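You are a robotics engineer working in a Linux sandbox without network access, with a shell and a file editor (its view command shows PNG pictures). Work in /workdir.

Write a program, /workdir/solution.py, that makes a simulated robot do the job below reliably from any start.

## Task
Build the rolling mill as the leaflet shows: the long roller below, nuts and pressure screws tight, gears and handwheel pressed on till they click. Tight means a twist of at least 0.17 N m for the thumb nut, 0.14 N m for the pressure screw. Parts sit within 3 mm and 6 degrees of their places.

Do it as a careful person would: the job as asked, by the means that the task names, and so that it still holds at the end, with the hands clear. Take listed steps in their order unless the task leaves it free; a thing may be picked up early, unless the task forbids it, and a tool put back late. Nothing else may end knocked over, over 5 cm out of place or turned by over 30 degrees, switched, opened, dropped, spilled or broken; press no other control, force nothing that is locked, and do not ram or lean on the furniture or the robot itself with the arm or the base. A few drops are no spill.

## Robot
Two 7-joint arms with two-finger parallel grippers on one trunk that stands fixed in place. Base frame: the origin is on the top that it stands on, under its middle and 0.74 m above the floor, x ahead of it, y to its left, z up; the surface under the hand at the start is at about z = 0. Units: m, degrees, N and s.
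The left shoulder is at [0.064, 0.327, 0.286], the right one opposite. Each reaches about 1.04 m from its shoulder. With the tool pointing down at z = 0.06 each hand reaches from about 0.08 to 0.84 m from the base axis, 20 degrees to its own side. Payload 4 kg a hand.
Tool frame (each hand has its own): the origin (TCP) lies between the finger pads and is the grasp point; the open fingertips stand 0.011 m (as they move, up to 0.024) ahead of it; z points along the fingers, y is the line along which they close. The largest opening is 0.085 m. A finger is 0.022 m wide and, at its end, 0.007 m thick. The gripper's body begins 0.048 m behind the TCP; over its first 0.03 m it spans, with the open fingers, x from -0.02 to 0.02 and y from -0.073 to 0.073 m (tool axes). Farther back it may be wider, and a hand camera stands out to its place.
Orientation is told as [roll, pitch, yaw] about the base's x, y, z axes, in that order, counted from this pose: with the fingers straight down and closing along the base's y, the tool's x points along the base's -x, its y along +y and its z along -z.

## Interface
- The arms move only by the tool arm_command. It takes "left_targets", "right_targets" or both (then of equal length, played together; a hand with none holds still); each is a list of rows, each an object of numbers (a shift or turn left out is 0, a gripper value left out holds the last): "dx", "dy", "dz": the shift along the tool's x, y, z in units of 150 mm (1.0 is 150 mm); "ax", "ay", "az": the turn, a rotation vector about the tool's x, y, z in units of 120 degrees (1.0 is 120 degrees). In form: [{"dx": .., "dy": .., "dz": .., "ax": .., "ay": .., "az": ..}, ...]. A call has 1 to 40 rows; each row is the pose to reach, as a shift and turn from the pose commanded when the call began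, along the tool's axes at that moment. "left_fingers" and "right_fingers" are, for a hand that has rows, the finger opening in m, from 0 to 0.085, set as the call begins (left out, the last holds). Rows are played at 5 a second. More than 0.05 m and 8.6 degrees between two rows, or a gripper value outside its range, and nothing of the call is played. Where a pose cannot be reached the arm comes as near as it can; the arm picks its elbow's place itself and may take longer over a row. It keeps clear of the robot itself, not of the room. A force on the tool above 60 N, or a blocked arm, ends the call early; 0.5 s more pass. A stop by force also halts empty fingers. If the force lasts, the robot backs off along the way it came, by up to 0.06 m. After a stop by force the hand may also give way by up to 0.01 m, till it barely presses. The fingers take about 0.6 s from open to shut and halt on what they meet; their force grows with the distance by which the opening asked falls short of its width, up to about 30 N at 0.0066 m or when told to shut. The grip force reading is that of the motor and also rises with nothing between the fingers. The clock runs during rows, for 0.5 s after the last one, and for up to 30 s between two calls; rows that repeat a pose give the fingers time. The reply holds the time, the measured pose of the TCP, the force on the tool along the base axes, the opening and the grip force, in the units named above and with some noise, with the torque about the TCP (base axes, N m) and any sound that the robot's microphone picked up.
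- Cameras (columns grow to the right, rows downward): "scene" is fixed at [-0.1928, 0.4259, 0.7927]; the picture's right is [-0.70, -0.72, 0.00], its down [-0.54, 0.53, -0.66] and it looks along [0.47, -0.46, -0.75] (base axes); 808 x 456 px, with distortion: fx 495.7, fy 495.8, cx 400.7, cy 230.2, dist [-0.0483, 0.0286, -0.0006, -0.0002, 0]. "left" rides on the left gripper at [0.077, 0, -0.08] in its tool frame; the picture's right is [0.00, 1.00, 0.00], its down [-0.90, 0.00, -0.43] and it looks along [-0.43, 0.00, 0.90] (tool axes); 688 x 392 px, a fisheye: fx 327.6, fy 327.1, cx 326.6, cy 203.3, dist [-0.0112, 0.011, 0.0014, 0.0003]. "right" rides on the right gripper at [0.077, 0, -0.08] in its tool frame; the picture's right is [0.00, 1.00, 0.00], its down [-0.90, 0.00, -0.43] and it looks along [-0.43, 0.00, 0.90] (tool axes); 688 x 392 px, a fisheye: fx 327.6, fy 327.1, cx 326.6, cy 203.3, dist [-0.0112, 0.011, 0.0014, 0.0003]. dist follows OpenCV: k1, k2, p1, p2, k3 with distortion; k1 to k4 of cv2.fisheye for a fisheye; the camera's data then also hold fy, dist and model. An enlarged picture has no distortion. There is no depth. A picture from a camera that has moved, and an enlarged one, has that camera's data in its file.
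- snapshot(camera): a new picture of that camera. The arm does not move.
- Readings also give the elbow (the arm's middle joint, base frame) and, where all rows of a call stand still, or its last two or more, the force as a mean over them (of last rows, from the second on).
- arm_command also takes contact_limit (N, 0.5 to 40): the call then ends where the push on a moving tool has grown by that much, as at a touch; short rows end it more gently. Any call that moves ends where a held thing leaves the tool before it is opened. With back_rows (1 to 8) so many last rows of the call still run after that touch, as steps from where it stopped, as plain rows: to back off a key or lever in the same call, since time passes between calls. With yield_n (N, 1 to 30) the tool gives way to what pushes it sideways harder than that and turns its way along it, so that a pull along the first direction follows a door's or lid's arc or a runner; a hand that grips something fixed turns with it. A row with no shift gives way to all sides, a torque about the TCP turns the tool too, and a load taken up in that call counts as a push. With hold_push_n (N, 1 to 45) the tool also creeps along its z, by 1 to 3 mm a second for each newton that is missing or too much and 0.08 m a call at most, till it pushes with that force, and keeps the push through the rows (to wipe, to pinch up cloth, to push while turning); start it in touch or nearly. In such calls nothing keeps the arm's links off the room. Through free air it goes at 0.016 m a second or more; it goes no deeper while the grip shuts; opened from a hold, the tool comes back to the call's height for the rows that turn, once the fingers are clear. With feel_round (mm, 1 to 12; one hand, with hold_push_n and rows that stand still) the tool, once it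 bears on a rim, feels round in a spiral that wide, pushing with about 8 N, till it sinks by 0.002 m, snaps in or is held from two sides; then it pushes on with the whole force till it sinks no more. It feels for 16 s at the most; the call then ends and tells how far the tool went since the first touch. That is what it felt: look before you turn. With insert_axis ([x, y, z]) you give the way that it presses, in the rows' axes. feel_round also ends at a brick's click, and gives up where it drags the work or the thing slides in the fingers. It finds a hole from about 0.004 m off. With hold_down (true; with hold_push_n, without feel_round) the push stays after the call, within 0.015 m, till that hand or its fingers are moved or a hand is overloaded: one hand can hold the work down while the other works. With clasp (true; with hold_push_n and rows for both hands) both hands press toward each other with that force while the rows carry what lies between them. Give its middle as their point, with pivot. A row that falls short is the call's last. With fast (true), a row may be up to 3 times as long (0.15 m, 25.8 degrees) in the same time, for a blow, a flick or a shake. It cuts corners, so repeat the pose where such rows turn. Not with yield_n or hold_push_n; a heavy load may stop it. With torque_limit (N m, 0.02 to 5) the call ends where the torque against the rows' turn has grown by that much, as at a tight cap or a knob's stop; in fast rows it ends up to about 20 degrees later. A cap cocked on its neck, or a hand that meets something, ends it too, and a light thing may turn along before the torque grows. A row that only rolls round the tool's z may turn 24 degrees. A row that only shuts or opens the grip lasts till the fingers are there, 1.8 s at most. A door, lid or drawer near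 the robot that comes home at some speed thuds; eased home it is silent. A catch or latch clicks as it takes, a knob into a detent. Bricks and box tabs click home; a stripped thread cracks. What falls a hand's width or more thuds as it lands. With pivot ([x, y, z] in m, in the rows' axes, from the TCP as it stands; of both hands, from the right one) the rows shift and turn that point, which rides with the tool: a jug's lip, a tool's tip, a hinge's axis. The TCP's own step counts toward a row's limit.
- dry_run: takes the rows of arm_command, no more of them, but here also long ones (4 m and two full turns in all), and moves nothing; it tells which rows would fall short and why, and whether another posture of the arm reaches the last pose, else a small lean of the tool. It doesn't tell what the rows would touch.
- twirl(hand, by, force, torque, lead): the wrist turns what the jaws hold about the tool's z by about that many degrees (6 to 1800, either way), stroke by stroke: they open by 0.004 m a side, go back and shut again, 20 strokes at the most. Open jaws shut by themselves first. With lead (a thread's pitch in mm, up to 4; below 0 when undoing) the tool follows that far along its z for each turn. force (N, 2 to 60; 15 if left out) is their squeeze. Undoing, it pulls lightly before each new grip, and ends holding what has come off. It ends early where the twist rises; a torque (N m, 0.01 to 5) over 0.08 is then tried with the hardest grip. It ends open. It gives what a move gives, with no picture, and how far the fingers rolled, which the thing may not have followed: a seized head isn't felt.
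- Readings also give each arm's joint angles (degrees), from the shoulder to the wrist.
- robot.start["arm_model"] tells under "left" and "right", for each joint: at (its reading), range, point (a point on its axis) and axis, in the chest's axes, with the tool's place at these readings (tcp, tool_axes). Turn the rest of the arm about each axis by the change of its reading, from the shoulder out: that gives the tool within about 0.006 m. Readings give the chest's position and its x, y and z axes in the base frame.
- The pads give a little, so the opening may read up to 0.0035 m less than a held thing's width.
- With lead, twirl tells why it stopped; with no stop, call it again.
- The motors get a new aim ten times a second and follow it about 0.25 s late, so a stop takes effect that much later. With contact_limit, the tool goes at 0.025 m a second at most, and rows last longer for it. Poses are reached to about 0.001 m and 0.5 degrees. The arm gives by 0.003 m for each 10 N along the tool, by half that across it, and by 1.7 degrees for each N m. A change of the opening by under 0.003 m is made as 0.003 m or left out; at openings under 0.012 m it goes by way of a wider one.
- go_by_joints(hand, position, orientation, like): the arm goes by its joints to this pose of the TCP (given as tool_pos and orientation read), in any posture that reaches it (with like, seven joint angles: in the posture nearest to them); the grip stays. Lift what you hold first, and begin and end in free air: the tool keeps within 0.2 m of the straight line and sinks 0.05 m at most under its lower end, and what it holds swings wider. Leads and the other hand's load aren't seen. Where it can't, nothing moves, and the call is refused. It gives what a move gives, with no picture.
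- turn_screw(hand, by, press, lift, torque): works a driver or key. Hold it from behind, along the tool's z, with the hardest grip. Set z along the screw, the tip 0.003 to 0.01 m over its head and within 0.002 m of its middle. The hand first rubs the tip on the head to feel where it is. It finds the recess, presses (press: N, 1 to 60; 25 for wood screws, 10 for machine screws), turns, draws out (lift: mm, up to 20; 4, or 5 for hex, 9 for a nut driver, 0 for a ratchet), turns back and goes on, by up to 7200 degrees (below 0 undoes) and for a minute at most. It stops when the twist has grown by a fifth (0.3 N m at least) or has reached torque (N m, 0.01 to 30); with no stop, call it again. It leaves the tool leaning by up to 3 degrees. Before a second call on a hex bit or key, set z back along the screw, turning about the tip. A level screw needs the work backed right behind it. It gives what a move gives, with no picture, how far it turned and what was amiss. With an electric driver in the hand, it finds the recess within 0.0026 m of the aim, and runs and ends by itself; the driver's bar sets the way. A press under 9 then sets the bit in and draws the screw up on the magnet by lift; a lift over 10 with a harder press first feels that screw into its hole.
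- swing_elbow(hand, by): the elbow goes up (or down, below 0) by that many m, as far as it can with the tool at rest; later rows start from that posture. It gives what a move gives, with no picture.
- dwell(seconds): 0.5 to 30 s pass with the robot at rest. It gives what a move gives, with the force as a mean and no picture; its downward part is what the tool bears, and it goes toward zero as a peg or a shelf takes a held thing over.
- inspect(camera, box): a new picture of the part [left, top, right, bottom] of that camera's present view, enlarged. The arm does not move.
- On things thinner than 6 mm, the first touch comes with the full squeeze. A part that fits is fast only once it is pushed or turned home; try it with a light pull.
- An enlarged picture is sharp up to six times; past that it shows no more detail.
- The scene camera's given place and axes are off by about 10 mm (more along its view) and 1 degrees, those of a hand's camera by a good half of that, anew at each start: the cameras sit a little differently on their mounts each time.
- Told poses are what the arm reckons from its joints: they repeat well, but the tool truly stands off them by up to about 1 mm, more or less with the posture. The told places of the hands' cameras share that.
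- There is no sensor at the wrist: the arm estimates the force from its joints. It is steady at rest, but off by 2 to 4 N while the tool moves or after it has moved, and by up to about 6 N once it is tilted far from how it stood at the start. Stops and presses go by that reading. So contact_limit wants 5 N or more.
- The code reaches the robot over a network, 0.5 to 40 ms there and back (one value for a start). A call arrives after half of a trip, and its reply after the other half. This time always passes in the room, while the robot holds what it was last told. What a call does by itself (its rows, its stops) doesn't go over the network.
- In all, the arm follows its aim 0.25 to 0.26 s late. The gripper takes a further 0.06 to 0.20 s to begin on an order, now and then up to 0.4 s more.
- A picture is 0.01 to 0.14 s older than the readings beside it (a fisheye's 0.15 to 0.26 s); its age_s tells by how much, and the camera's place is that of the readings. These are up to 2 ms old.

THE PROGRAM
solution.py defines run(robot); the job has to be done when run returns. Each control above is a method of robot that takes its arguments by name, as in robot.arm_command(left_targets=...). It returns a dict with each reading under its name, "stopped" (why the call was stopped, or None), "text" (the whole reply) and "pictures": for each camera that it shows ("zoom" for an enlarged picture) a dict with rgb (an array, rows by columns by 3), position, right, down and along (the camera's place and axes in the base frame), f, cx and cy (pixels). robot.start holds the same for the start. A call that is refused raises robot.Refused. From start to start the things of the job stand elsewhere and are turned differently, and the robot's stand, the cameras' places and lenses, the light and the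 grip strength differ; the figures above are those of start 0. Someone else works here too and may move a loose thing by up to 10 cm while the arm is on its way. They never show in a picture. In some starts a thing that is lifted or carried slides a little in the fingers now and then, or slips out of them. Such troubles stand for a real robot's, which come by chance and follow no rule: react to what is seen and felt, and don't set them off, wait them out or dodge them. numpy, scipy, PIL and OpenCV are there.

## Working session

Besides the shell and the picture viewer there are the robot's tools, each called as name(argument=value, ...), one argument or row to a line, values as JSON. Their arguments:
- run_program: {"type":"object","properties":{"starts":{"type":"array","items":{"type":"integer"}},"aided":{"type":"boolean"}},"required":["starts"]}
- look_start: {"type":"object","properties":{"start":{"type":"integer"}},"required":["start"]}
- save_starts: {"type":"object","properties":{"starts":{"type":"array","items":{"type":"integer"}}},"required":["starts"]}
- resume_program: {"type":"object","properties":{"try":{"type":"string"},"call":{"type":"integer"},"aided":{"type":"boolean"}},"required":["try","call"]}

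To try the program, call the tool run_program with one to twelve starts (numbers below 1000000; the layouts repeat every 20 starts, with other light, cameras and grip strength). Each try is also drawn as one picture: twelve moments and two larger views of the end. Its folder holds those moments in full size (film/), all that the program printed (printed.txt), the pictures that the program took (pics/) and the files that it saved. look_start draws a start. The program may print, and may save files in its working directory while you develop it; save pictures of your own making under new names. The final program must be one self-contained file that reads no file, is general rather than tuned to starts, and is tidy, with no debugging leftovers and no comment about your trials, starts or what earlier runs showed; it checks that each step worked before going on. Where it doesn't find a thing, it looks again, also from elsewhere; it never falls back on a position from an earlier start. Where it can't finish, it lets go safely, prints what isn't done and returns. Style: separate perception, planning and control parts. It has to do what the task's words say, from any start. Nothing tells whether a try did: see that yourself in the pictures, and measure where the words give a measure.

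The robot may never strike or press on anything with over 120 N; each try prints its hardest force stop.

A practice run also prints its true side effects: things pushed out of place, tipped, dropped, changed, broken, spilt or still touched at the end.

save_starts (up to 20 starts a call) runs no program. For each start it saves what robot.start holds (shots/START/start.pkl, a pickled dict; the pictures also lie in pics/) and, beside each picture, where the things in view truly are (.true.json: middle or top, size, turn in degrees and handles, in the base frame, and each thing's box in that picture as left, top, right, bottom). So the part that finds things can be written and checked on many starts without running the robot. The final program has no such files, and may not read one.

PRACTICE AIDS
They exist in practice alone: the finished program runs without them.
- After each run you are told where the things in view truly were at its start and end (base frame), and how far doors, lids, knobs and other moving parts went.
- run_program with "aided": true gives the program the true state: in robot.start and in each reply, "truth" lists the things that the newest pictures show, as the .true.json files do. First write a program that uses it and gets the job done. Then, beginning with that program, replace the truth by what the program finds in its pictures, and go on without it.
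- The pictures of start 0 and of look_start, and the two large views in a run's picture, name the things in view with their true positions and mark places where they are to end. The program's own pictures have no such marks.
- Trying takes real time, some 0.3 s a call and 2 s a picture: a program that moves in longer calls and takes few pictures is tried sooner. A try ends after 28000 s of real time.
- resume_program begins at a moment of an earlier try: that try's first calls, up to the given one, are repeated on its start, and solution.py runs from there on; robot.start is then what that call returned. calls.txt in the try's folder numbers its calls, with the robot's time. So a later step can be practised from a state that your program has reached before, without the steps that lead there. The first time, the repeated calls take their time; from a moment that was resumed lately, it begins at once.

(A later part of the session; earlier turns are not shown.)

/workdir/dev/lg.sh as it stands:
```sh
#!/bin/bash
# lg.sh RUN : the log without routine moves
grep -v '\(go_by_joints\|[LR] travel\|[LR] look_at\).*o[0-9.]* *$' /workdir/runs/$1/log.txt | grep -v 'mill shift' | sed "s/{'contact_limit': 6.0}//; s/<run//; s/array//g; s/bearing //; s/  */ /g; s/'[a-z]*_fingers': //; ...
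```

```bash
cd /workdir; sed -n 284,312p runs/024_start8/log.txt | cut -c1-260; cat dev/spy.py; for s in 3 6 15 16; do echo == $s; grep 'twirl' runs/024_start$s/log.txt | sed 's/twirl<screw_on<put//; s/{.by.: 1800, .force.: 25,//' | cut -c1-190; done
```

```text
  #391 858s R ease<pick_up<run {'contact_limit': 6.0} at [-98.96 161.46  40.56] F[1. 0. 1.] o31.6  
  #392 860s R set_opening<grip<pick_up {'right_fingers': 0.0154} at [-99.06 161.66  40.86] F[1. 0. 1.] o24.8  
  #393 862s R ease<back_out<pick_up {'contact_limit': 6.0} at [-98.81 161.28  96.04] F[ 2. -1. -2.] o24.8  
  #394 864s R travel<put<run  at [-98.67 161.61 181.02] F[ 2. -0. -1.] o24.8  
  #395 866s R go_by_joints<travel<put  at [ 23.21 -42.02 179.83] F[ 1.  0. -1.] o24.8  
in hand thumb nut share 0.90 change [-0.02  0.22  1.59] [ 0.11  6.11 -0.01]
mill shift [ 0.23 -0.25 -0.01][0. 0. 0.]
  #399 869s R ease<put<run {'contact_limit': 6.0} at [ 27.11 -41.78 167.78] F[ 2.  1. -1.] o24.8  
in hand thumb nut share 0.91 change [-0.06  0.11 -0.43] [ 0.15  0.85 -0.02]
mill shift [-0.16 -0.17 -0.  ][ 0. -0. -0.]
  #402 872s R ease<feed<put {'contact_limit': 6.0} at [ 27.52 -41.78 160.69] F[ 1. -0. -1.] o24.8 STOP stopped in row 10 (right hand): the force on the tool changed by as much as was asked; the commanded pose now lies on the row's line, as far along as the too
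  #403 874s R ease<feed<put {'contact_limit': 6.0} at [ 26.52 -41.58 160.29] F[ 2. -0. -0.] o24.8 STOP stopped in row 4 (right hand): the force on the tool changed by as much as was asked; the commanded pose now lies on the row's line, as far along as the tool
  #404 877s R feel_for_hole<feed<put {'hold_push_n': 8, 'feel_round': 3} at [ 25.22 -42.09 154.09] F[ 2. -1. -1.] o24.4 STOP stopped in row 5 (right hand): it sank and bears again, or is held from two sides; the commanded pose is now the measured one the right
  #405 878s R ease<feed<put {'contact_limit': 6.0} at [ 25.12 -42.18 154.09] F[ 2. -0. -1.] o24.4 STOP stopped in row 2 (right hand): the force on the tool changed by as much as was asked; the commanded pose now lies on the row's line, as far along as the tool
  #406 886s R feel_for_hole<feed<put {'hold_push_n': 8, 'feel_round': 3} at [ 25.32 -42.78 153.99] F[ 1.  0. -0.] o24.4 STOP stopped in row 5 (right hand): it sank and bears again, or is held from two sides; the commanded pose is now the measured one the right
  #407 887s R ease<feed<put {'contact_limit': 6.0} at [ 25.72 -42.58 155.99] F[ 1.  0. -1.] o24.4  
  #408 888s R screw_on<put<run {'contact_limit': 6.0} at [ 25.62 -42.38 154.59] F[ 1.  0. -1.] o24.4  
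  #409 956s R twirl<screw_on<put {'by': 1800, 'force': 25, 'torque': 0.255, 'lead': 1.0} at [ 25.32 -42.18 156.59] F[ 2.  0. -1.] o37.6  fingers rolled: 920.0 / strokes: 6
  #410 1010s R twirl<screw_on<put {'by': 1800, 'force': 25, 'torque': 0.255, 'lead': 1.0} at [ 26.31 -41.19 161.19] F[1. 1. 0.] o0.0 STOP the grip shut on nothing fingers rolled: 372.0 / strokes: 4 / stopped: the grip shut on nothing
  #411 1012s R twirl<screw_on<put {'by': 1800, 'force': 25, 'torque': 0.255, 'lead': 1.0} at [ 26.41 -41.19 161.19] F[2. 1. 0.] o0.0 STOP the jaws are shut, and hold nothing fingers rolled: 0.0 / strokes: 0 / stopped: the jaws are shut, and hold nothing
  #412 1015s R twirl<screw_on<put {'by': 1800, 'force': 25, 'torque': 0.255, 'lead': 1.0} at [ 26.41 -41.19 161.19] F[2. 0. 0.] o0.0 STOP the jaws are shut, and hold nothing fingers rolled: 0.0 / strokes: 0 / stopped: the jaws are shut, and hold nothing
  #413 1017s R twirl<screw_on<put {'by': 1800, 'force': 25, 'torque': 0.255, 'lead': 1.0} at [ 26.41 -41.19 161.19] F[2. 1. 0.] o0.0 STOP the jaws are shut, and hold nothing fingers rolled: 0.0 / strokes: 0 / stopped: the jaws are shut, and hold nothing
  #414 1019s R twirl<screw_on<put {'by': 1800, 'force': 25, 'torque': 0.255, 'lead': 1.0} at [ 26.41 -41.19 161.19] F[2. 1. 0.] o0.0 STOP the jaws are shut, and hold nothing fingers rolled: 0.0 / strokes: 0 / stopped: the jaws are shut, and hold nothing
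PRINT Trouble: the thumb nut does not get tight.
  #415 1020s R set_opening<open_for<release {'right_fingers': 0.0319} at [ 26.21 -41.49 160.99] F[1. 1. 0.] o32.0  
  #416 1023s R ease<back_out<withdraw {'contact_limit': 6.0} at [ 25.49 -43.66 186.38] F[ 0. -0. -1.] o32.0  
  #417 1029s R go_by_joints<look_at<look_along  at [-12.63 -74.4  255.73] F[ 1.  0. -1.] o32.0  
  #420 1032s R go_by_joints<look_at<look_along  at [ 68.52 -64.06 254.85] F[ 1.  0. -1.] o32.0  
  #423 1035s R go_by_joints<look_at<look_along  at [ 36.35  81.23 225.41] F[ 1. -1. -0.] o32.0  


# ---- development harness ----
import pickle as _pk, time as _tm, base64 as _b64, traceback as _tb, sys as _sys
np.set_printoptions(precision=2, suppress=True, linewidth=200)
_log = None; _n = [0]; _job = [None]
def say(*a):
    global _log
    if _log is None: _log = open('log.txt', 'w')
    builtins.print(*a, file=_log, flush=True)
def _show(p): return f"{p[:3,3]}{rotation_vector(p[:3,:3]).round(1)}"
_KINDS = {st.kind.name: st.kind for st in SEATS}
_call = Link.call
def _spy_call(self, control, **kw):
    try: r = _call(self, control, **kw)
    except Trouble as e: say('REFUSED', e); raise
    _n[0] += 1; job = _job[0]
    side = kw.get('hand') or kw.get('camera') or ('left' if 'left_targets' in kw else 'right')
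    h = job.left if side == 'left' else job.right
    if control == 'inspect' or (control == 'arm_command' and len(kw[side + '_targets']) == 1 and len(kw) == 1): return r
    who = []; f = _sys._getframe(1)
    while f and len(who) < 3:
        if f.f_code.co_name not in ('follow', 'move', 'command', '_spy_fill', 'fill', 'carry_out', 'take_route', 'slide', 'wrapped', '<genexpr>', '<listcomp>'): who.append(f.f_code.co_name)
        f = f.f_back
    opts = {k: (round(v, 4) if isinstance(v, float) else v) for k, v in kw.items() if not k.endswith('targets') and k not in ('hand', 'position', 'orientation', 'like', 'insert_axis')}
    extra = [l for l in r['text'].split('\n') if not l.startswith(('time_s', 'left_', 'right_', 'chest')) and 'joints allow a turn' not in l]
    say(f"  #{_n[0]} {r['time_s']:.0f}s {side[0].upper()} {'<'.join(who)} {opts or ''} at {h.pose[:3,3]} F{h.reading('ft_force').round(0)} o{h.opening:.1f}", ('STOP ' + str(r['stopped'])) if r['stopped'] else '', ' / '.join(x for x in extra if x.strip() and x != r['stopped'])[:600])
    return r
Link.call = _spy_call
def _draw(view, bodies, others, name):
    im = view.rgb[:, :, ::-1].copy()
    for b in bodies:
        o = Outline(view, b, [x for x in others if x is not b])
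        for u in view.project(apply(b.pose, o.points)): cv2.circle(im, tuple(int(a) for a in u * 16), 14, (255, 255, 0), -1, cv2.LINE_AA, 4)
    cv2.imwrite(f'v{_n[0]:04d}_{name}.jpg', im)
def _wrap(name, after):
    inner = globals()[name]
    def wrapped(*a, **k):
        t = _tm.process_time(); r = inner(*a, **k); after(r, _tm.process_time() - t, *a, **k); return r
    globals()[name] = wrapped
def _a(r, t, load, view, others):
    say('in hand', load.kind.name, 'share %.2f' % r[1], 'change', (r[0].place - load.place), rotation_vector(r[0].pose[:3, :3] @ load.pose[:3, :3].T))
    b = r[0].at(view.tool @ r[0].pose); _draw(view, [b, FRAME], others + [b], 'hand')
_wrap('seen_in_hand', _a)
_wrap('mill_shift', lambda r, t, view, others: say('mill shift', _show(r)))
def _a(r, t, body, views, others):
    say('followed', body.kind.name, len(views), None if r is None else ('%.2f' % agreement(r, views, others), r.place - body.place, rotation_vector(r.pose[:3, :3] @ body.pose[:3, :3].T)))
    if len(views) <= 2:
        for k, v in enumerate(views): _draw(v, [r or body], others, f'follow{k}')
_wrap('followed', _a)
def _a(tr, t, scene, arms, shunned, seat):
    say('PLAN', seat.name, '%.0fs' % t, None if tr is None else '-> %s c%.1f w%d lean %d/%d drop %g from %s grip %s' % (tr.putting.seat.name, tr.cost, tr.taking.grip.width, angle_between(tr.taking.tool[:3, 2], -Z), angle_between(tr.putting.tool[:3, 2], -Z), tr.putting.drop, tr.part.place.round(), inverse(tr.taking.grip.pose)[:3, 3]))
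_wrap('next_transfer', _a)
_wrap('find_bench', lambda r, t, v: say('bench', _show(r[0]), r[1]))
_wrap('calibrate', lambda r, t, arm, views: say('calibrated', r, len(views), _show(inverse(arm.base))))
_wrap('find_parts', lambda r, t, views, missing, known, h: say('found %.0fs' % t, len(views), 'views; of', {k.name: v for k, v in missing.items()}, [(b.kind.name[:7], b.place.round().tolist(), round(angle_between(b.pose[:3, 2], Z)), round(float(agreement(b, views_of(b, views, known), known)), 2)) for b in r]))
def _save(job):
    link = job.left.link
    st = dict(n=_n[0], arms=[(h.arm.base, h.arm.mount, h.arm.offsets) for h in job.hands], hand=job.hand.side, cmd={h.side: h.commanded for h in job.hands}, lens=[({k: (v if k != 'rgb' else v.shape) for k, v in h.lens.items()}, h.camera) for h in job.hands],
              start={k: v for k, v in link.robot.start.items() if k in ('arm_model', 'chest position')},
              loose=[(b.kind.name, b.pose) for b in job.scene.loose], mounted=[(b.kind.name, b.pose) for b in job.scene.mounted])
    _pk.dump(st, open(f'state{len(st["mounted"]):02d}.pkl', 'wb')); say('CHECKPOINT', len(st['mounted']), 'call', _n[0], 'cpu %.0f' % _tm.process_time(), _tm.strftime('%H:%M:%S'))
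_fill = fill
def fill(crew, seat):
    if SEATS.index(seat) < len(crew.scene.mounted): return
    _save(crew); return _fill(crew, seat)
_init = Crew.__init__
def _spy_init(self, robot):
    _job[0] = self
    if not RESUME: return _init(self, robot)
    st = _pk.loads(_b64.b64decode(RESUME)); _n[0] = st['n']
    for k, v in st['start'].items(): robot.start[k] = v
    robot.start['pictures'] = {s: {**l, 'rgb': np.zeros(l['rgb'], np.uint8)} for s, (l, _) in zip(('left', 'right'), st['lens'])}
    _init(self, robot)
    for h, a, (_, cam) in zip(self.hands, st['arms'], st['lens']): h.arm.base, h.arm.mount, h.arm.offsets = a; h.camera = cam; h.commanded = st.get('cmd', {}).get(h.side, h.told_pose)
    self.hand = self.left if st['hand'] == 'left' else self.right
    self.scene.loose = [_KINDS[n].at(p) for n, p in st['loose']]; self.scene.mounted = [_KINDS[n].at(p) for n, p in st['mounted']]
    self.get_ready = lambda: None
Crew.__init__ = _spy_init
import builtins
def print(*a): say('PRINT', *a); builtins.print(*a)
_run = run
def run(robot):
    try: _run(robot)
    except Exception: say(_tb.format_exc())
== 3
  #407 886s R   'torque': 0.255, 'lead': 1.0} at [ 23.64 -42.1  153.18] F[0. 1. 1.] o37.7  fingers rolled: 890.0 / strokes: 6
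  #408 948s R   'torque': 0.255, 'lead': 1.0} at [ 23.85 -42.2  151.68] F[ 0.  0. -1.] o37.7  fingers rolled: 720.0 / strokes: 5
  #409 1014s R   'torque': 0.255, 'lead': 1.0} at [ 23.45 -42.2  150.48] F[-1.  1.  1.] o37.7 STOP the twist at the wrist rose to the torque asked for fingers rolled: 593.0 / strokes: 6 / st
  #540 1367s L   'torque': 0.255, 'lead': 1.0} at [-22.09  42.95 151.71] F[-0. -1.  1.] o37.7  fingers rolled: 1000.0 / strokes: 6
  #541 1426s L   'torque': 0.255, 'lead': 1.0} at [-22.4   41.95 149.71] F[0. 0. 0.] o37.7  fingers rolled: 720.0 / strokes: 5
  #542 1480s L   'torque': 0.255, 'lead': 1.0} at [-22.5   42.45 148.31] F[ 0. -1.  0.] o37.7 STOP the twist at the wrist rose to the torque asked for fingers rolled: 461.0 / strokes: 5 / st
  #599 1667s L   'torque': 0.21, 'lead': 1.25} at [  0.86 -41.94 174.99] F[-1. -1.  1.] o44.4  fingers rolled: 990.0 / strokes: 6
  #600 1727s L   'torque': 0.21, 'lead': 1.25} at [  0.66 -41.24 172.69] F[-0. -2.  0.] o44.4  fingers rolled: 720.0 / strokes: 5
  #601 1779s L   'torque': 0.21, 'lead': 1.25} at [  0.66 -41.84 171.38] F[-1. -0.  0.] o44.8 STOP the twist at the wrist rose to the torque asked for fingers rolled: 425.0 / strokes: 5 / st
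  #678 2002s L   'torque': 0.21, 'lead': 1.25} at [  1.12  42.18 175.12] F[-1. -0.  0.] o44.8  fingers rolled: 990.0 / strokes: 6
  #679 2062s L   'torque': 0.21, 'lead': 1.25} at [  0.81  42.07 172.42] F[-1. -1.  2.] o44.4  fingers rolled: 720.0 / strokes: 5
  #680 2114s L   'torque': 0.21, 'lead': 1.25} at [  0.92  42.68 170.72] F[-0. -1.  0.] o44.8 STOP the twist at the wrist rose to the torque asked for fingers rolled: 424.0 / strokes: 5 / st
== 6
  #374 835s R   'torque': 0.255, 'lead': 1.0} at [ 23.41 -42.06 155.91] F[1. 0. 2.] o37.6  fingers rolled: 900.0 / strokes: 6
  #375 897s R   'torque': 0.255, 'lead': 1.0} at [ 23.8  -42.26 154.61] F[1. 1. 0.] o37.6  fingers rolled: 720.0 / strokes: 5
  #376 961s R   'torque': 0.255, 'lead': 1.0} at [ 22.51 -41.95 152.91] F[0. 2. 1.] o37.6 STOP the twist at the wrist rose to the torque asked for fingers rolled: 553.0 / strokes: 6 / stoppe
  #407 1079s L   'torque': 0.255, 'lead': 1.0} at [-22.55  42.33 152.62] F[ 0. -0.  1.] o37.6  fingers rolled: 1000.0 / strokes: 6
  #408 1139s L   'torque': 0.255, 'lead': 1.0} at [-22.85  42.53 150.81] F[ 0.  1. -0.] o37.6  fingers rolled: 720.0 / strokes: 5
  #409 1191s L   'torque': 0.255, 'lead': 1.0} at [-22.55  42.13 148.91] F[-0.  0.  1.] o36.8 STOP the twist at the wrist rose to the torque asked for fingers rolled: 450.0 / strokes: 5 / st
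  #491 1422s R   'torque': 0.21, 'lead': 1.25} at [  0.3  -41.98 177.1 ] F[0. 1. 2.] o44.9  fingers rolled: 900.0 / strokes: 6
  #492 1484s R   'torque': 0.21, 'lead': 1.25} at [  0.51 -41.68 175.2 ] F[0. 1. 0.] o44.9  fingers rolled: 720.0 / strokes: 5
  #493 1539s R   'torque': 0.21, 'lead': 1.25} at [  0.01 -41.48 173.7 ] F[-0.  2.  1.] o44.9 STOP the twist at the wrist rose to the torque asked for fingers rolled: 502.0 / strokes: 5 / st
  #588 1793s R   'torque': 0.21, 'lead': 1.25} at [  0.43  42.14 176.06] F[0. 2. 1.] o44.9  fingers rolled: 880.0 / strokes: 6
  #589 1854s R   'torque': 0.21, 'lead': 1.25} at [  0.93  42.64 174.17] F[-0.  0.  0.] o44.9  fingers rolled: 720.0 / strokes: 5
  #590 1919s R   'torque': 0.21, 'lead': 1.25} at [  1.23  42.33 172.96] F[1. 3. 2.] o44.5 STOP the twist at the wrist rose to the torque asked for fingers rolled: 553.0 / strokes: 6 / stopp
== 15
  #429 945s R   'torque': 0.255, 'lead': 1.0} at [ 23.   -41.   152.62] F[-2.  1.  2.] o37.6  fingers rolled: 900.0 / strokes: 6
  #430 1007s R   'torque': 0.255, 'lead': 1.0} at [ 24.41 -42.   150.72] F[-3.  0.  2.] o37.6  fingers rolled: 720.0 / strokes: 5
  #431 1071s R   'torque': 0.255, 'lead': 1.0} at [ 23.71 -41.5  149.12] F[-2. -0.  1.] o37.6 STOP the twist at the wrist rose to the torque asked for fingers rolled: 543.0 / strokes: 6 / st
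  #460 1187s L   'torque': 0.255, 'lead': 1.0} at [-22.66  42.52 154.18] F[ 2. -1.  0.] o37.6  fingers rolled: 1000.0 / strokes: 6
  #461 1246s L   'torque': 0.255, 'lead': 1.0} at [-22.86  42.42 153.18] F[ 2. -0.  0.] o37.6  fingers rolled: 720.0 / strokes: 5
  #462 1299s L   'torque': 0.255, 'lead': 1.0} at [-22.36  42.72 152.38] F[ 0. -1.  0.] o37.2 STOP the twist at the wrist rose to the torque asked for fingers rolled: 450.0 / strokes: 5 / st
  #515 1474s L   'torque': 0.21, 'lead': 1.25} at [ -0.19 -41.76 175.56] F[ 2. -3.  3.] o44.9  fingers rolled: 990.0 / strokes: 6
  #516 1533s L   'torque': 0.21, 'lead': 1.25} at [  0.01 -41.96 173.96] F[ 2. -2. -2.] o44.9  fingers rolled: 720.0 / strokes: 5
  #517 1585s L   'torque': 0.21, 'lead': 1.25} at [ -0.19 -41.36 173.36] F[ 1. -2.  0.] o44.9 STOP the twist at the wrist rose to the torque asked for fingers rolled: 425.0 / strokes: 5 / st
  #575 1770s R   'torque': 0.21, 'lead': 1.25} at [  0.03  42.62 176.18] F[-2.  2.  1.] o44.5  fingers rolled: 880.0 / strokes: 6
  #576 1831s R   'torque': 0.21, 'lead': 1.25} at [  0.93  42.62 174.88] F[-1.  0.  1.] o44.5  fingers rolled: 720.0 / strokes: 5
  #577 1896s R   'torque': 0.21, 'lead': 1.25} at [  0.54  42.42 173.89] F[-2. -0. -1.] o44.5 STOP the twist at the wrist rose to the torque asked for fingers rolled: 541.0 / strokes: 6 / st
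== 16
  #420 898s L   'torque': 0.255, 'lead': 1.0} at [ 23.89 -41.63 152.62] F[ 1. -1. -1.] o37.6  fingers rolled: 980.0 / strokes: 6
  #421 957s L   'torque': 0.255, 'lead': 1.0} at [ 23.7  -41.53 151.22] F[ 0. -3.  1.] o37.6  fingers rolled: 720.0 / strokes: 5
  #422 1012s L   'torque': 0.255, 'lead': 1.0} at [ 23.99 -41.03 150.12] F[ 1. -3. -0.] o37.6 STOP the twist at the wrist rose to the torque asked for fingers rolled: 490.0 / strokes: 5 / st
  #451 1132s L   'torque': 0.255, 'lead': 1.0} at [-23.27  42.92 152.3 ] F[ 0. -2.  2.] o37.6  fingers rolled: 1000.0 / strokes: 6
  #452 1192s L   'torque': 0.255, 'lead': 1.0} at [-23.07  43.62 152.2 ] F[ 1. -3.  1.] o37.6  fingers rolled: 720.0 / strokes: 5
  #453 1244s L   'torque': 0.255, 'lead': 1.0} at [-23.48  42.92 152.  ] F[ 2. -4.  1.] o37.2 STOP the twist at the wrist rose to the torque asked for fingers rolled: 450.0 / strokes: 5 / st
  #508 1440s R   'torque': 0.21, 'lead': 1.25} at [  0.46 -41.5  176.58] F[-2.  1.  1.] o44.8  fingers rolled: 900.0 / strokes: 6
  #509 1503s R   'torque': 0.21, 'lead': 1.25} at [ -0.54 -41.81 174.88] F[-0.  2. -1.] o44.8  fingers rolled: 720.0 / strokes: 5
  #510 1560s R   'torque': 0.21, 'lead': 1.25} at [ -0.34 -41.41 173.58] F[-1. -1.  1.] o44.8 STOP the twist at the wrist rose to the torque asked for fingers rolled: 502.0 / strokes: 5 / st
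  #595 1798s L   'torque': 0.21, 'lead': 1.25} at [ -0.36  42.28 174.71] F[ 1. -1.  2.] o44.8  fingers rolled: 810.0 / strokes: 6
  #596 1858s L   'torque': 0.21, 'lead': 1.25} at [ -0.06  42.89 172.1 ] F[ 1. -2.  1.] o44.4  fingers rolled: 720.0 / strokes: 5
  #597 1924s L   'torque': 0.21, 'lead': 1.25} at [  0.04  42.68 169.11] F[ 0. -1. -1.] o44.4 STOP the twist at the wrist rose to the torque asked for fingers rolled: 605.0 / strokes: 6 / st
```

```bash
cd /workdir; cat runs/024_start11/printed.txt | cut -c1-200; dev/lg.sh 024_start11 230 | tail -42
```

```text
Trouble: the right hand does not come free.
Trouble: no short bearing block is found that a hand could bring.
Not done: upper bearing block, top bridge, thumb nut, thumb nut, pressure screw, pressure screw, brass gear, black gear, handwheel.
 #334 692s R ease<back_out<pick_up at [-94.12 270.24 98.57] F[ 1. -0. -1.] o22.8 
in hand short block share 0.82 change [-0.02 0.26 0.73] [0. 0.63 0. ]
 #340 701s R ease<put at [ -0.12 -41.65 146.68] F[1. 0. 0.] o22.8 
in hand short block share 0.80 change [-0.05 0.12 -0.35] [ 0.02 -0.14 -0.11]
 #343 705s R ease<feed<put at [ -0.31 -41.86 131.27] F[ 1. -0. 2.] o22.8 
 #344 707s R set_opening<open_for<release {0.0303} at [ -0.31 -41.76 131.27] F[ 1. -0. 2.] o30.8 
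 #345 709s R ease<back_out<withdraw at [ 0.14 -41.54 183.91] F[ 1. -1. -1.] o30.8 
followed short block 2 ('0.85', ([-0.19, -0.26, 0.76]), ([-0. , -0. , 0.2]))
CHECKPOINT 7 call 350 cpu 148 03:48:49
PLAN upper block 2s None
followed handwheel 4 ('0.60', ([-0.11, 0.05, 0.52]), ([ 0.3 , -0. , -0.08]))
followed pressure screw 4 ('0.69', ([-0.07, 0.07, -0.45]), ([0., 0., 0.]))
followed thumb nut 4 ('0.82', ([ 0.05, -0.02, -0.23]), ([-0., -0., 0.]))
followed pressure screw 4 None
followed thumb nut 4 ('0.79', ([-0.41, 0.36, 0.18]), ([-0., -0., -0.]))
followed brass gear 4 ('0.65', ([ 0.41, 1.03, -1.03]), ([ 0.54, -0.02, -1.35]))
followed black gear 4 ('0.70', ([-0.77, 0.81, -1.29]), ([3.53, 0. , 0.57]))
followed short block 2 ('0.70', ([ 3.41, 0.52, -0.71]), ([-0.84, 0.92, 0.9 ]))
followed top bridge 4 ('0.79', ([-0.45, 0.45, -0.5 ]), ([ 0. , 0. , -0.07]))
found 15s 16 views; of {'pressure screw': 1} [('pressur', [-75.0, -99.0, 23.0], 75, 0.64)]
PLAN upper block 2s None
followed handwheel 4 ('0.61', ([-0.26, -0. , 0.44]), ([-0.54, 0. , 0.27]))
followed pressure screw 4 ('0.73', ([ 0.09, 0.13, -0.32]), ([-0.01, -0.09, -0.33]))
followed thumb nut 4 ('0.82', ([-0.33, 1.43, -0.3 ]), ([ 5.26, 1.47, -0. ]))
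followed thumb nut 4 ('0.77', ([-0.06, -1.77, -0.73]), ([-4.87, 0.67, 0. ]))
followed brass gear 4 ('0.74', ([-0.33, -0.36, -1.08]), ([-0.71, 0. , -0.95]))
followed black gear 4 ('0.70', ([-0.3 , -0.52, -1.35]), ([-2.84, 0.03, -1.07]))
followed short block 2 ('0.43', ([ 0.47, -0.07, 0.28]), ([ 5.36, 68.73, -164.81]))
followed top bridge 4 ('0.82', ([-0.13, -0.16, -0.02]), ([ 0. , -0. , -0.01]))
followed pressure screw 4 ('0.65', ([ 0.45, -0.25, -0.3 ]), ([ 0.03, -0.43, 1.62]))
PLAN upper block 2s None
followed handwheel 4 ('0.59', ([ 0.11, -0.01, 0.92]), ([ 0.08, -0. , -0.39]))
followed pressure screw 4 ('0.71', ([ 0.15, -0.21, 0.18]), ([0. , 0.03, 0.12]))
followed thumb nut 4 ('0.74', ([ 0.87, -0.28, 0.63]), ([-1.27, -2.34, -0.18]))
followed thumb nut 4 ('0.74', ([0.44, 0.13, 0.63]), ([-0.88, -2.12, 0.19]))
followed brass gear 4 ('0.65', ([ 0.31, 0.58, -0.36]), ([ 3.34, -0.09, 0.99]))
followed black gear 4 ('0.69', ([ 1.55, -0.09, -0.68]), ([-0.08, 0. , 0.69]))
followed top bridge 4 ('0.78', ([0.15, 0.25, 0.16]), ([ 0., -0., 0.]))
followed pressure screw 4 ('0.64', ([-0.2 , 0.32, 0.55]), ([-0.02, 0.27, -0.99]))
PLAN upper block 2s None
PRINT Trouble: no short block is found that a hand could bring.
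PRINT Not done: upper block, top bridge, thumb nut, thumb nut, pressure screw, pressure screw, brass gear, black gear, handwheel.
```

View /workdir/runs/024_start11/film.png

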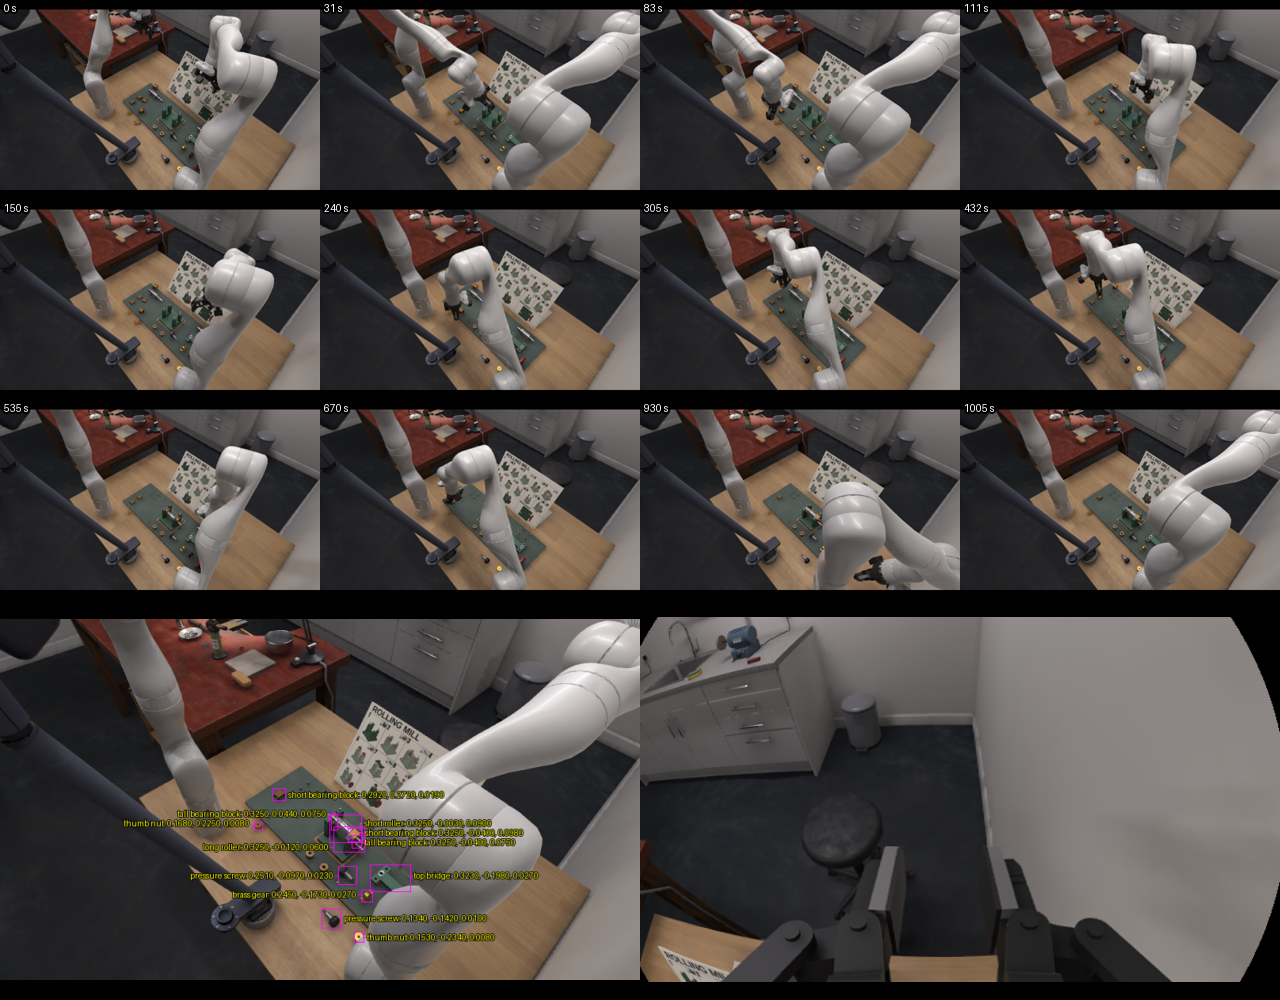

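```bash
cd /workdir; dev/lg.sh 024_start11 330 | grep -n 'found\|PLAN\|PRINT\|CHECK\|followed short' | head -50; grep -n -B14 -A12 'come free' runs/024_start11/log.txt | cut -c1-200; cat dev/st.py
```

```text
5:followed short roller 4 ('0.61', ([-0.52, 0.49, -0. ]), ([ 0. , -0. , -0.02]))
10:found 64s 16 views; of {'short block': 4, 'tall bearing block': 2, 'thumb nut': 2, 'pressure screw': 2} [('tall be', [-95.0, 172.0, 27.0], 0, 0.82), ('tall be', [104.0, 266.0, 27.0], 0, 0.88), ('short b', [-161.0, 132.0, 7.0], 1, 0.82), ('short b', [-96.0, 270.0, 19.0], 179, 0.82), ('short b', [-25.0, 229.0, 19.0], 1, 0.83), ('p
11:CHECKPOINT 0 call 102 cpu 87 03:42:28
12:PLAN lower block 3s -> lower bearing block c3.6 w22 lean 0/0 drop 5 from [-161. 132. 7.] grip [ 0. 0. 21.54]
14:followed short block 2 ('0.90', ([ 0.59, 0.38, -0.06]), ([-0. , -0. , -0.07]))
28:followed short block 2 ('0.94', ([-0.42, -0.43, 0.2 ]), ([-0. , -0. , -0.01]))
29:CHECKPOINT 1 call 134 cpu 93 03:43:35
30:PLAN lower block 3s -> lower bearing block c4.5 w22 lean 0/0 drop 5 from [-25. 229. 19.] grip [ 0. 0. 21.54]
32:followed short block 2 ('0.90', ([ 1.26, -0.16, 0.29]), ([-0. , 0. , 0.18]))
45:followed short block 2 ('0.90', ([-0.41, 0.34, 0.72]), ([ 0. , -0. , 0.54]))
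46:CHECKPOINT 2 call 164 cpu 98 03:44:17
47:PLAN long roller 1s -> long roller c2.3 w30 lean 0/0 drop 0.5 from [ 54. 220. 27.] grip [ 0. 0. 15.55]
63:CHECKPOINT 3 call 194 cpu 101 03:44:53
64:PLAN middle block 3s -> middle bearing block c2.6 w22 lean 0/0 drop 0.5 from [-95. 172. 27.] grip [ 0. 0. 26.54]
81:CHECKPOINT 4 call 225 cpu 107 03:45:49
82:PLAN middle block 1s -> middle bearing block c4.1 w22 lean 0/0 drop 0.5 from [104. 266. 27.] grip [ 0. 0. 26.54]
98:CHECKPOINT 5 call 252 cpu 111 03:46:28
99:PLAN short roller 1s -> short roller c1.5 w30 lean 0/0 drop 0.5 from [ 74. -200. 27.] grip [ 0. 0. 15.55]
101:followed short roller 2 ('0.58', ([ 0.29, -0.51, -0.46]), ([ 0. , -0. , -0.04]))
106:PRINT Trouble: the right hand does not come free.
117:followed short block 3 None
118:found 18s 3 views; of {'short block': 1, 'short roller': 1} [('short b', [17.0, -67.0, 33.0], 66, 0.64)]
120:found 4s 3 views; of {'short roller': 1} [('short r', [75.0, -199.0, 27.0], 91, 0.55)]
121:PLAN short roller 1s -> short roller c1.6 w30 lean 0/0 drop 0.5 from [ 75. -199. 27.] grip [ 0. 0. 15.55]
123:followed short roller 2 ('0.57', ([-0. , -0.2, -0.4]), ([ 0. , -0. , -0.1]))
136:followed short roller 2 ('0.71', ([-0.25, 0.29, 0.86]), ([ 0. , -0. , -0.02]))
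137:CHECKPOINT 6 call 321 cpu 143 03:48:15
138:PLAN upper block 2s -> upper bearing block c7.2 w22 lean 0/0 drop 9.5 from [-96. 270. 19.] grip [ 0. 0. 24.04]
140:followed short block 2 ('0.86', ([1.5 , 0.06, 0.19]), ([-0. , 0. , 0.03]))
153:followed short block 2 ('0.85', ([-0.19, -0.26, 0.76]), ([-0. , -0. , 0.2]))
154:CHECKPOINT 7 call 350 cpu 148 03:48:49
155:PLAN upper block 2s None
163:followed short block 2 ('0.70', ([ 3.41, 0.52, -0.71]), ([-0.84, 0.92, 0.9 ]))
165:found 15s 16 views; of {'pressure screw': 1} [('pressur', [-75.0, -99.0, 23.0], 75, 0.64)]
166:PLAN upper block 2s None
173:followed short block 2 ('0.43', ([ 0.47, -0.07, 0.28]), ([ 5.36, 68.73, -164.81]))
176:PLAN upper block 2s None
185:PLAN upper block 2s None
186:PRINT Trouble: no short block is found that a hand could bring.
187:PRINT Not done: upper block, top bridge, thumb nut, thumb nut, pressure screw, pressure screw, brass gear, black gear, handwheel.
172-  #247 516s R ease<back_out<withdraw {'contact_limit': 6.0} at [ -0.39  41.68 194.55] F[-0. -1. -2.] o30.4  
173-  #250 519s R go_by_joints<look_at<look_along  at [ 93.53 -11.72 172.06] F[-1.  0.  0.] o30.4  
174-followed tall bearing block 2 ('0.91', array([-0.46, -0.15,  0.45]), array([ 0.  , -0.  ,  0.59]))
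175-CHECKPOINT 5 call 252 cpu 111 03:46:28
176-PLAN short roller 1s -> short roller c1.5 w30 lean 0/0 drop 0.5 from [  74. -200.   27.] grip [ 0.    0.   15.55]
177-  #253 524s R go_by_joints<look_at<look_along  at [  83.54 -140.95  141.65] F[1. 0. 1.] o30.4  
178-  #254 525s R go_by_joints<look_at<look_along  at [  73.94 -270.44  111.3 ] F[2. 0. 1.] o30.4  
179-  #257 528s R set_opening<open_for<look_closely {'right_fingers': 0.0375} at [  74.54 -270.15  111.2 ] F[2. 1. 0.] o37.6  
180-  #258 531s R go_by_joints<travel<look_closely  at [  74.86 -199.64   98.05] F[ 1. -1.  2.] o37.6  
181-followed short roller 2 ('0.58', array([ 0.29, -0.51, -0.46]), array([ 0.  , -0.  , -0.04]))
182-  #261 535s R ease<pick_up<run {'contact_limit': 6.0} at [  74.68 -200.27   64.41] F[1. 0. 2.] o37.2  
183-  #262 537s R ease<pick_up<run {'contact_limit': 6.0} at [  74.9  -200.4    42.58] F[1. 1. 1.] o37.2  
184-  #263 539s R set_opening<grip<pick_up {'right_fingers': 0.021} at [  75.1  -200.3    42.58] F[1. 0. 1.] o29.9  
185-  #264 540s R ease<back_out<pick_up {'contact_limit': 6.0} at [  74.59 -200.49   44.18] F[ 2. -2. -1.] o29.9 STOP stopped in row 3 (right hand): the force on the tool changed by as much as was ask
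186:PRINT Trouble: the right hand does not come free.
187-  #265 542s R ease<back_out<put_back {'contact_limit': 6.0} at [  75.46 -199.74   98.25] F[-1. -1. -5.] o29.9  
188-  #266 543s R go_by_joints<travel<put  at [  75.26 -199.84   98.05] F[-1. -1. -5.] o29.9  
189-in hand short roller share 0.67 change [-0.01 -0.64 -0.17] [-0.01  1.03 -0.25]
190-mill shift [0. 0. 0.][0. 0. 0.]
191-  #269 547s R ease<put<put_back {'contact_limit': 6.0} at [  74.99 -199.08   58.  ] F[ 2. -0. -2.] o29.9  
192-in hand short roller share 0.72 change [0.02 0.32 1.03] [ 0.   -2.66 -0.09]
193-mill shift [0. 0. 0.][0. 0. 0.]
194-  #272 551s R ease<feed<put {'contact_limit': 6.0} at [  74.8  -199.99   43.78] F[-0.  1. -2.] o29.9  
195-  #273 552s R set_opening<open_for<release {'right_fingers': 0.0375} at [  74.8  -199.99   43.78] F[-0.  1.  2.] o38.1  
196-  #274 556s R ease<back_out<withdraw {'contact_limit': 6.0} at [  74.56 -199.73  109.46] F[ 2. -1. -1.] o38.1  
197-  #275 560s R go_by_joints<look_at<look_along  at [  32.56 -227.34  255.05] F[ 0.  0. -0.] o38.1  
198-  #278 563s R go_by_joints<look_at<look_along  at [ 116.01 -329.41  218.57] F[1. 0. 1.] o38.1  
from off import *
STEPS=leaflet_steps()
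K={st.kind.name:st.kind for st in SEATS}
def state(path):
    st=pickle.load(open(path,'rb')); A={}
    for s,a in zip(('left','right'),st['arms']):
        A[s]=Arm(ST,s); A[s].base,A[s].mount,A[s].offsets=a
    sc=Scene(); sc.loose=[K[n].at(p) for n,p in st['loose']]; sc.mounted=[K[n].at(p) for n,p in st['mounted']]
    return sc,A
def why(arm,tool,op,bodies):
    r=[]
    for nm,skin in zip('fkr',gripper_skins(round(op))):
        for b in bodies+arm.surroundings():
            c=clearance(apply(tool,skin),[b],30)
            if c<(14,15,18)['fkr'.index(nm)] or (b.shape is arm.trunk and c<26): r.append((nm,b.kind.name if b.kind else b.place.round().tolist(),round(c,1)))
    return r, round(clearance(arm.links(arm.angles([tool])[0])[1],arm.surroundings(),200)), arm.strain([tool]).round(1), arm.angles([tool]).round()
def explain(arm,seats,kind,bodies,n=6,pick=lambda g:True):
    S=Stances(arm,seats,bodies,0.8); g=S.grips; S.costs[[not pick(x) for x in g]]=np.inf; idx=np.argsort(S.costs.ravel())[:n]
    for i in idx:
        k,o=divmod(i,S.costs.shape[1])
        if not np.isfinite(S.costs[k,o]): break
        seat,pose,drop=S.options[o]; t=seat.out(pose,drop)@g[k].pose; res='ok'
        for d in np.arange(0,seat.clear-drop+7,7):
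            bad=[(op,why2(arm,seat.out(t,d),op,bodies)) for op in (g[k].width+FINGER_ROOM,g[k].width) if hand_clearance(arm,seat.out(t,d),op,bodies,3)<0.8]
            if bad: res=(d,bad[0]); break
        print('  c%.1f'%S.costs[k,o],'z',t[:3,2],'y',t[:3,1],'grip',inverse(g[k].pose)[:3,3],res)
def why2(arm,tool,op,bodies):
    r=[]
    for nm,skin in zip('fkr',gripper_skins(round(op))):
        for b in bodies+arm.surroundings():
            c=clearance(apply(tool,skin),[b],30)
            if c<(.8,1.8,4.8)['fkr'.index(nm)] or (b.shape is arm.trunk and c<12.8): r.append((nm,b.kind.name if b.kind else ('trunk' if b.shape is arm.trunk else b.place.round().tolist()),float(round(c,1))))
    return r
def run_view(run,call,side,opening,pkl='state00.pkl'):
    d=f'/workdir/runs/{run}/'; calls=[int(l.split()[0]) for l in open(d+'calls.txt') if l.split()[-1]=='inspect']
    fs=sorted(glob.glob(d+'pics/*_zoom.json'),key=lambda f:int(f.split('/')[-1].split('_')[0])); f=fs[calls.index(call)]
    pic=json.load(open(f)); pic['rgb']=cv2.imread(f[:-4]+'png')[:,:,::-1].copy()
    st=pickle.load(open(d+pkl,'rb')); cam=st['lens'][side=='right'][1]
    return View(pic,state(d+pkl)[1][side],camera_pose(pic)@inverse(cam),opening)
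def inspects(run,a,b): return [int(l.split()[0]) for l in open(f'/workdir/runs/{run}/calls.txt') if l.split()[-1]=='inspect' and a<=int(l.split()[0])<=b]
```

```bash
cd /workdir; cat src/d_recognition.py
```

```text
# ======================================================================================
# Perception: finding and following the loose parts
# ======================================================================================

TABLE_GRID = plane_grid(np.eye(4), 3.0, 200)
PATTERN_SAMPLES = 48
CHANCE_AGREEMENT = 0.4
LIKELY, CONFIRMED, RECOGNISED, SURE = 0.35, 0.42, 0.5, 0.66


def all_directions(count):
    heights, angles = spaced(-1, 1, 2 / count), np.arange(count) * np.pi * (3 - np.sqrt(5))
    return np.c_[np.sqrt(1 - heights ** 2)[:, None] * np.c_[np.cos(angles), np.sin(angles)], heights]


class Catalogue:
    """All the ways in which a part can lie, and the edges that it shows to each side."""

    def __init__(self, kind):
        self.kind, shape = kind, kind.shape
        self.middle = (shape.low + shape.high) / 2
        self.cell = max(1.2, np.linalg.norm(shape.corners - self.middle, axis=1).max() / 16)
        self.sides, faces = all_directions(300), []
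        for side in self.sides:
            samples = np.array(shape.edges_seen_from(self.middle + 300 * side))
            faces.append(samples[:, np.linspace(0, samples.shape[1] - 1, PATTERN_SAMPLES).astype(int)])
        self.points, self.directions = np.swapaxes(faces, 0, 1)
        self.rotations = np.array([(turn(Z, yaw) @ turn_onto(up, Z))[:3, :3]
                                   for up in self.ups() for yaw in range(0, 360, 10)])
        self.heights = np.max(self.rotations[:, 2] @ (self.middle - shape.corners).T, axis=1)

    def ups(self):
        """Directions, in the part's axes, that differ in what is on top."""
        if self.kind.is_round:
            ups = np.array([slanted(0, 180 - slope) for slope in range(0, 91 if self.kind.flips else 181, 12)])
        else:
            ups = all_directions(240)
            ups = ups[np.argmax(ups @ self.kind.symmetries[:, :3, :3] @ np.array([0.01, 1, 1]), axis=0) == 0]
        return np.vstack([self.kind.rests, ups])

    def guesses(self, spot, views, count):
        """The likeliest such parts near the spot, each with its score."""
        places = np.c_[np.tile(spot[:2], (len(self.heights), 1)), ground_under(spot) + self.heights]
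        lifts, totals = np.arange(-12, 19, 2.5 * self.cell), 0
        for view in views:
            edge_map = EdgeMap(view, shift(*spot), self.cell, 46)
            sides = np.argmax((view.eye - spot) @ self.rotations @ self.sides.T, axis=1)
            points, directions = (samples[sides] @ self.rotations.transpose(0, 2, 1)
                                  for samples in (self.points - self.middle, self.directions))
            scores = edge_map.scores(points + places[:, None], directions, 17)
            parallax = np.round(lifts[:, None] * (view.eye - spot)[1::-1] / (view.eye - spot)[2] / self.cell)
            corners = np.clip(4 - parallax, 0, 8).astype(int)
            totals = totals + np.concatenate([scores[:, r:r + 27, c:c + 27] for r, c in corners])
        scores, shifts = edge_map.best(totals / len(views))
        found = []
        for k in np.argsort(-scores)[:150]:
            lift, attitude = divmod(k, len(places))
            place = places[attitude] + shifts[k] + lifts[lift] * Z
            pose = pose_of(self.rotations[attitude], place) @ shift(*-self.middle)
            gaps = [gap_between(self.kind.nearest_alike(pose, other.pose), other.pose) for _, other in found]
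            if all(distance > 5 * self.cell or angle > 25 for distance, angle in gaps):
                found.append((scores[k], self.kind.at(pose)))
            if len(found) == count:
                break
        return found


catalogue = lru_cache(maxsize=None)(Catalogue)


def views_of(body, views, others, count=4):
    """The views that show most of the body, and largest."""
    skin = apply(body.pose, body.shape.skin(8))
    near = [view for view in views if view.shows(skin).mean() > 0.6]
    shares = [view.shows(skin[skin[:, 2] >= np.median(skin[:, 2])], others).mean() for view in near]
    order = sorted(zip(near, shares), key=lambda pair: pair[0].pixel_size(body.place) / (pair[1] + 0.01))
    return [view for view, share in order if share > 0.5][:count]


def refined(body, views, others, reach=3.0):
    """The body fitted to the views; one view alone can hardly tell its distance."""
    sights = np.array([unit(body.place - view.eye) for view in views])
    depth = 6 if np.min(sights @ sights.T) < 0.98 else 1
    return fit_body(body, views, others, (6, 6, depth, 12, 12, 12), reach * np.array([1, 0.8, 0.6, 0.45, 0.35, 0.3]),
                    views[0].facing(body.place)[:3, :3])


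def evidence(body, views, others):
    """How much speaks for the body: its length of edge that the views show beyond chance, less
    what it floats above or sinks into the others. Also gives the share of edges shown."""
    edges = outlines(views, body, others)
    share = agreement(body, views, others)
    length = body.shape.step * sum(len(edge.points) for edge in edges) / max(len(edges), 1)
    gap = clearance(apply(body.pose, body.shape.skin(2.5)), others + [TABLE], 10)
    return (share - CHANCE_AGREEMENT - 0.04 * max(abs(gap) - 1.5, 0)) * length, share


def is_warm(body, views):
    """Whether the body shows more red than blue, as brass does and black steel does not."""
    skin = apply(body.pose, body.shape.skin(3))
    colours = np.concatenate([view.shades(skin[None], 1.0)[0] for view in views])
    return np.median(colours[:, 0] - colours[:, 2]) > 0.3


def levelled(body):
    """The body set exactly into a resting attitude, if it is nearly in one."""
    pose = body.kind.spun_upright(body.pose)
    rests = np.concatenate([body.kind.symmetries[:, :3, :3] @ rest for rest in body.kind.rests])
    up = pose[:3, :3] @ rests[np.argmax(rests @ pose[2, :3])]
    if angle_between(up, Z) < 4:
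        middle = apply(pose, catalogue(body.kind).middle)
        pose = shift(*middle) @ turn_onto(up, Z) @ shift(*-middle) @ pose
    return body.at(pose)


def settled(body):
    """The body set right onto the board or the table, if it is nearly there."""
    body = levelled(body)
    skin = apply(body.pose, body.shape.skin(2.5))
    gap = np.min(skin[:, 2] - ground_under(skin))
    return body.at(moved(body.pose, -gap * Z)) if abs(gap) < 2.5 else body


def polished(body, views, others):
    """The best fit among the body and what it is easily taken for: itself turned over or shifted."""
    middle = shift(*catalogue(body.kind).middle)
    changes = ([np.eye(4)] + [middle @ turn(axis, 180) @ inverse(middle) for axis in (X, Y)]
               + [shift(*side * 2.5 * axis) for axis in (X, Y, Z) for side in BOTH])
    fits = [refined(body.at(body.pose @ change), views, others, 2.0) for change in changes]
    return max(fits, key=lambda fit: evidence(fit, views, others)[0])


def candidates_at(spot, views, kinds, others):
    """Parts of these kinds that may lie at the spot, each with its evidence and share of edges."""
    views = views_of(Body(Shape([Rod((0, 10), 20)]), shift(*spot)), views, others)
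    guesses = [guess for kind in kinds if views for guess in catalogue(kind).guesses(spot, views[:3], 3)]
    fits = [refined(body, views, others, 1.8 * catalogue(body.kind).cell) for score, body in guesses if score > LIKELY]
    judged = sorted(((*evidence(body, views, others), body) for body in fits), key=lambda candidate: -candidate[0])
    if judged and judged[0][1] > CONFIRMED:
        best = polished(judged[0][2], views, others)
        judged[0] = (*evidence(best, views, others), best)
    return [(worth, share, body) for worth, share, body in judged
            if share > RECOGNISED and worth > 0 and body.kind.warm in (None, is_warm(body, views))
            and clearance(apply(body.pose, body.shape.core), others, 0) > -1.5]


def silhouettes(view, bodies):
    """A mask of the picture's parts that the bodies may cover."""
    mask = np.zeros(view.rgb.shape[:2], np.uint8)
    for body in bodies:
        for solid in body.shape.solids:
            pixels = np.clip(view.project(apply(body.pose, solid.corners())), -2e4, 2e4)
            cv2.fillConvexPoly(mask, cv2.convexHull(pixels.astype(np.int32)), 1)
    return mask


def ground_under(points):
    on_board = BOARD.distance(points * (1, 1, 0) + BOARD_TOP / 2 * Z) < 0
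    return np.where(on_board, BOARD_TOP, 0.0)


def unexplained_edges(view, bodies):
    """How busy the view is with edges that none of the bodies accounts for, on a coarse grid
    over the table, and how much of each cell it shows."""
    middle = view.middle_at(20)
    half = int(min(0.75 * view.rgb.shape[0] * view.pixel_size(middle), 260))
    grid = plane_grid(shift(*middle), 1.0, half)
    shades = view.shades(grid, 0.6)
    slope = np.linalg.norm(np.dstack([cv2.Sobel(shades, -1, 1, 0), cv2.Sobel(shades, -1, 0, 1)]), axis=2) / 4
    gripper = [Body(part, view.tool) for part in gripper_parts(round(view.opening))[:2]]
    covered = silhouettes(view, [body for body in bodies if body is not BOARD] + gripper)
    for pixel in view.project(BOARD.shape.edges_seen_from(view.eye)[0]):
        cv2.circle(covered, np.clip(pixel, -1e4, 1e4).astype(int).tolist(), int(3.5 / view.pixel_size(middle)), 1, -1)
    covered = cv2.remap(covered, view.project(grid).astype(np.float32), None, cv2.INTER_NEAREST, borderValue=1)
    shown = np.float32(cv2.dilate(covered, np.ones((7, 7))) == 0)
    cells = np.float32(TABLE_GRID[..., :2] - middle[:2] + half)
    return [cv2.remap(cv2.GaussianBlur(layer, (0, 0), 10), cells, None, cv2.INTER_LINEAR)
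            for layer in (np.clip((slope - 0.08) / 0.2, 0, 1) * shown, shown)]


def unexplained_spots(views, bodies):
    """Places where something lies besides the bodies, the plainest first."""
    busy, shown = np.sum([unexplained_edges(view, bodies) for view in views], axis=0)
    busy = busy / (shown + 0.5) * (TABLE.distance(TABLE_GRID - 15 * Z) < -14)
    peaks = (busy >= cv2.dilate(busy, np.ones((7, 7)))) & (busy > 0.04)
    spots = TABLE_GRID[peaks][np.argsort(-busy[peaks])]
    return spots + (ground_under(spots) + 12)[:, None] * Z


def find_parts(views, missing, known, hidden_by):
    """The parts of the missing kinds, counted, that best explain what the known bodies don't."""
    def chosen():
        parts = []
        for _, share, body in sorted(candidates, key=lambda candidate: -candidate[0]):
            others = [part for part, _ in parts]
            is_wanted = sum(part.kind is body.kind for part in others) < missing[body.kind]
            if is_wanted and clearance(apply(body.pose, body.shape.core), others, 0) >= 0:
                parts.append((body, share))
        return parts

    candidates = []
    for spot in unexplained_spots(views, known + hidden_by)[:30]:
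        sure = [body for body, share in chosen() if share > SURE]
        kinds = list(missing - Counter(body.kind for body in sure))
        if kinds and clearance(spot[None], sure, 5) >= 5:
            candidates += candidates_at(spot, views, kinds, known + sure)
    return [body for body, _ in chosen()]


def followed(body, views, others):
    """The body as the views show it near where it was, or None if it has gone."""
    fit = polished(body, views, others)
    if agreement(fit, views, others) < CONFIRMED or gap_between(fit.pose, body.pose)[0] > 8:
        return None
    fit = fit_body(levelled(fit), views, others, (3, 3, 3, 0.01, 0.01, 3), (1.5, 1, 0.7, 0.5))
    return fit.at(body.kind.nearest_alike(fit.pose, body.pose))


def seen_in_hand(load, view, others):
    """The load, a body in the tool's axes, as the view shows it; it may have slid downwards."""
    body = load.at(view.tool @ load.pose)
    across = view.tool[:3, 1]
    level = unit(np.cross(across, Z))
    axes = np.c_[level, across, np.cross(level, across)]
    starts = [body.at(moved(body.pose, -drop * axes[:, 2])) for drop in (0, 2.5, 5, 8)]
    fits = [fit_body(start, [view], others, (0.15, 1, 3, 0.5, 3, 0.5), (2.5, 2, 1.5, 1, 0.7, 0.5), axes)
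            for start in starts]
    shares = [agreement(fit, [view], others) for fit in fits]
    best = np.argmax(shares - np.array([0, 0.03, 0.03, 0.05]))
    return load.at(inverse(view.tool) @ fits[best].pose), shares[best]


def mill_shift(view, others):
    """How the mill's frame, as this view shows it, stands off its reckoned place."""
    return fit_body(FRAME, [view], others, (1, 1, 0.1, 0.02, 0.02, 0.15), (1.5, 1, 0.7, 0.5)).pose


class Scene:
    """What is known to be on the bench."""

    def __init__(self):
        self.fixed, self.mounted, self.loose = [FRAME, BOARD] + kit_fixtures(), [], []

    def bodies(self, but=None):
        return [body for body in self.fixed + self.mounted + self.loose if body is not but]

    @property
    def missing(self):
        return Counter(seat.kind for seat in SEATS) - Counter(body.kind for body in self.bodies())

    def add(self, parts):
        self.loose += [settled(part) for part in parts]

    def update(self, views, hidden_by):
        """Follows the loose parts that the views show, and looks in them for those that are missing."""
        for body in list(self.loose):
            showing = views_of(body, views, self.bodies(but=body))
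            if len(showing) > 1:
                self.loose.remove(body)
                self.add(filter(None, [followed(body, showing, self.bodies())]))
        if self.missing:
            self.add(find_parts(views, self.missing, self.bodies(), hidden_by))
```

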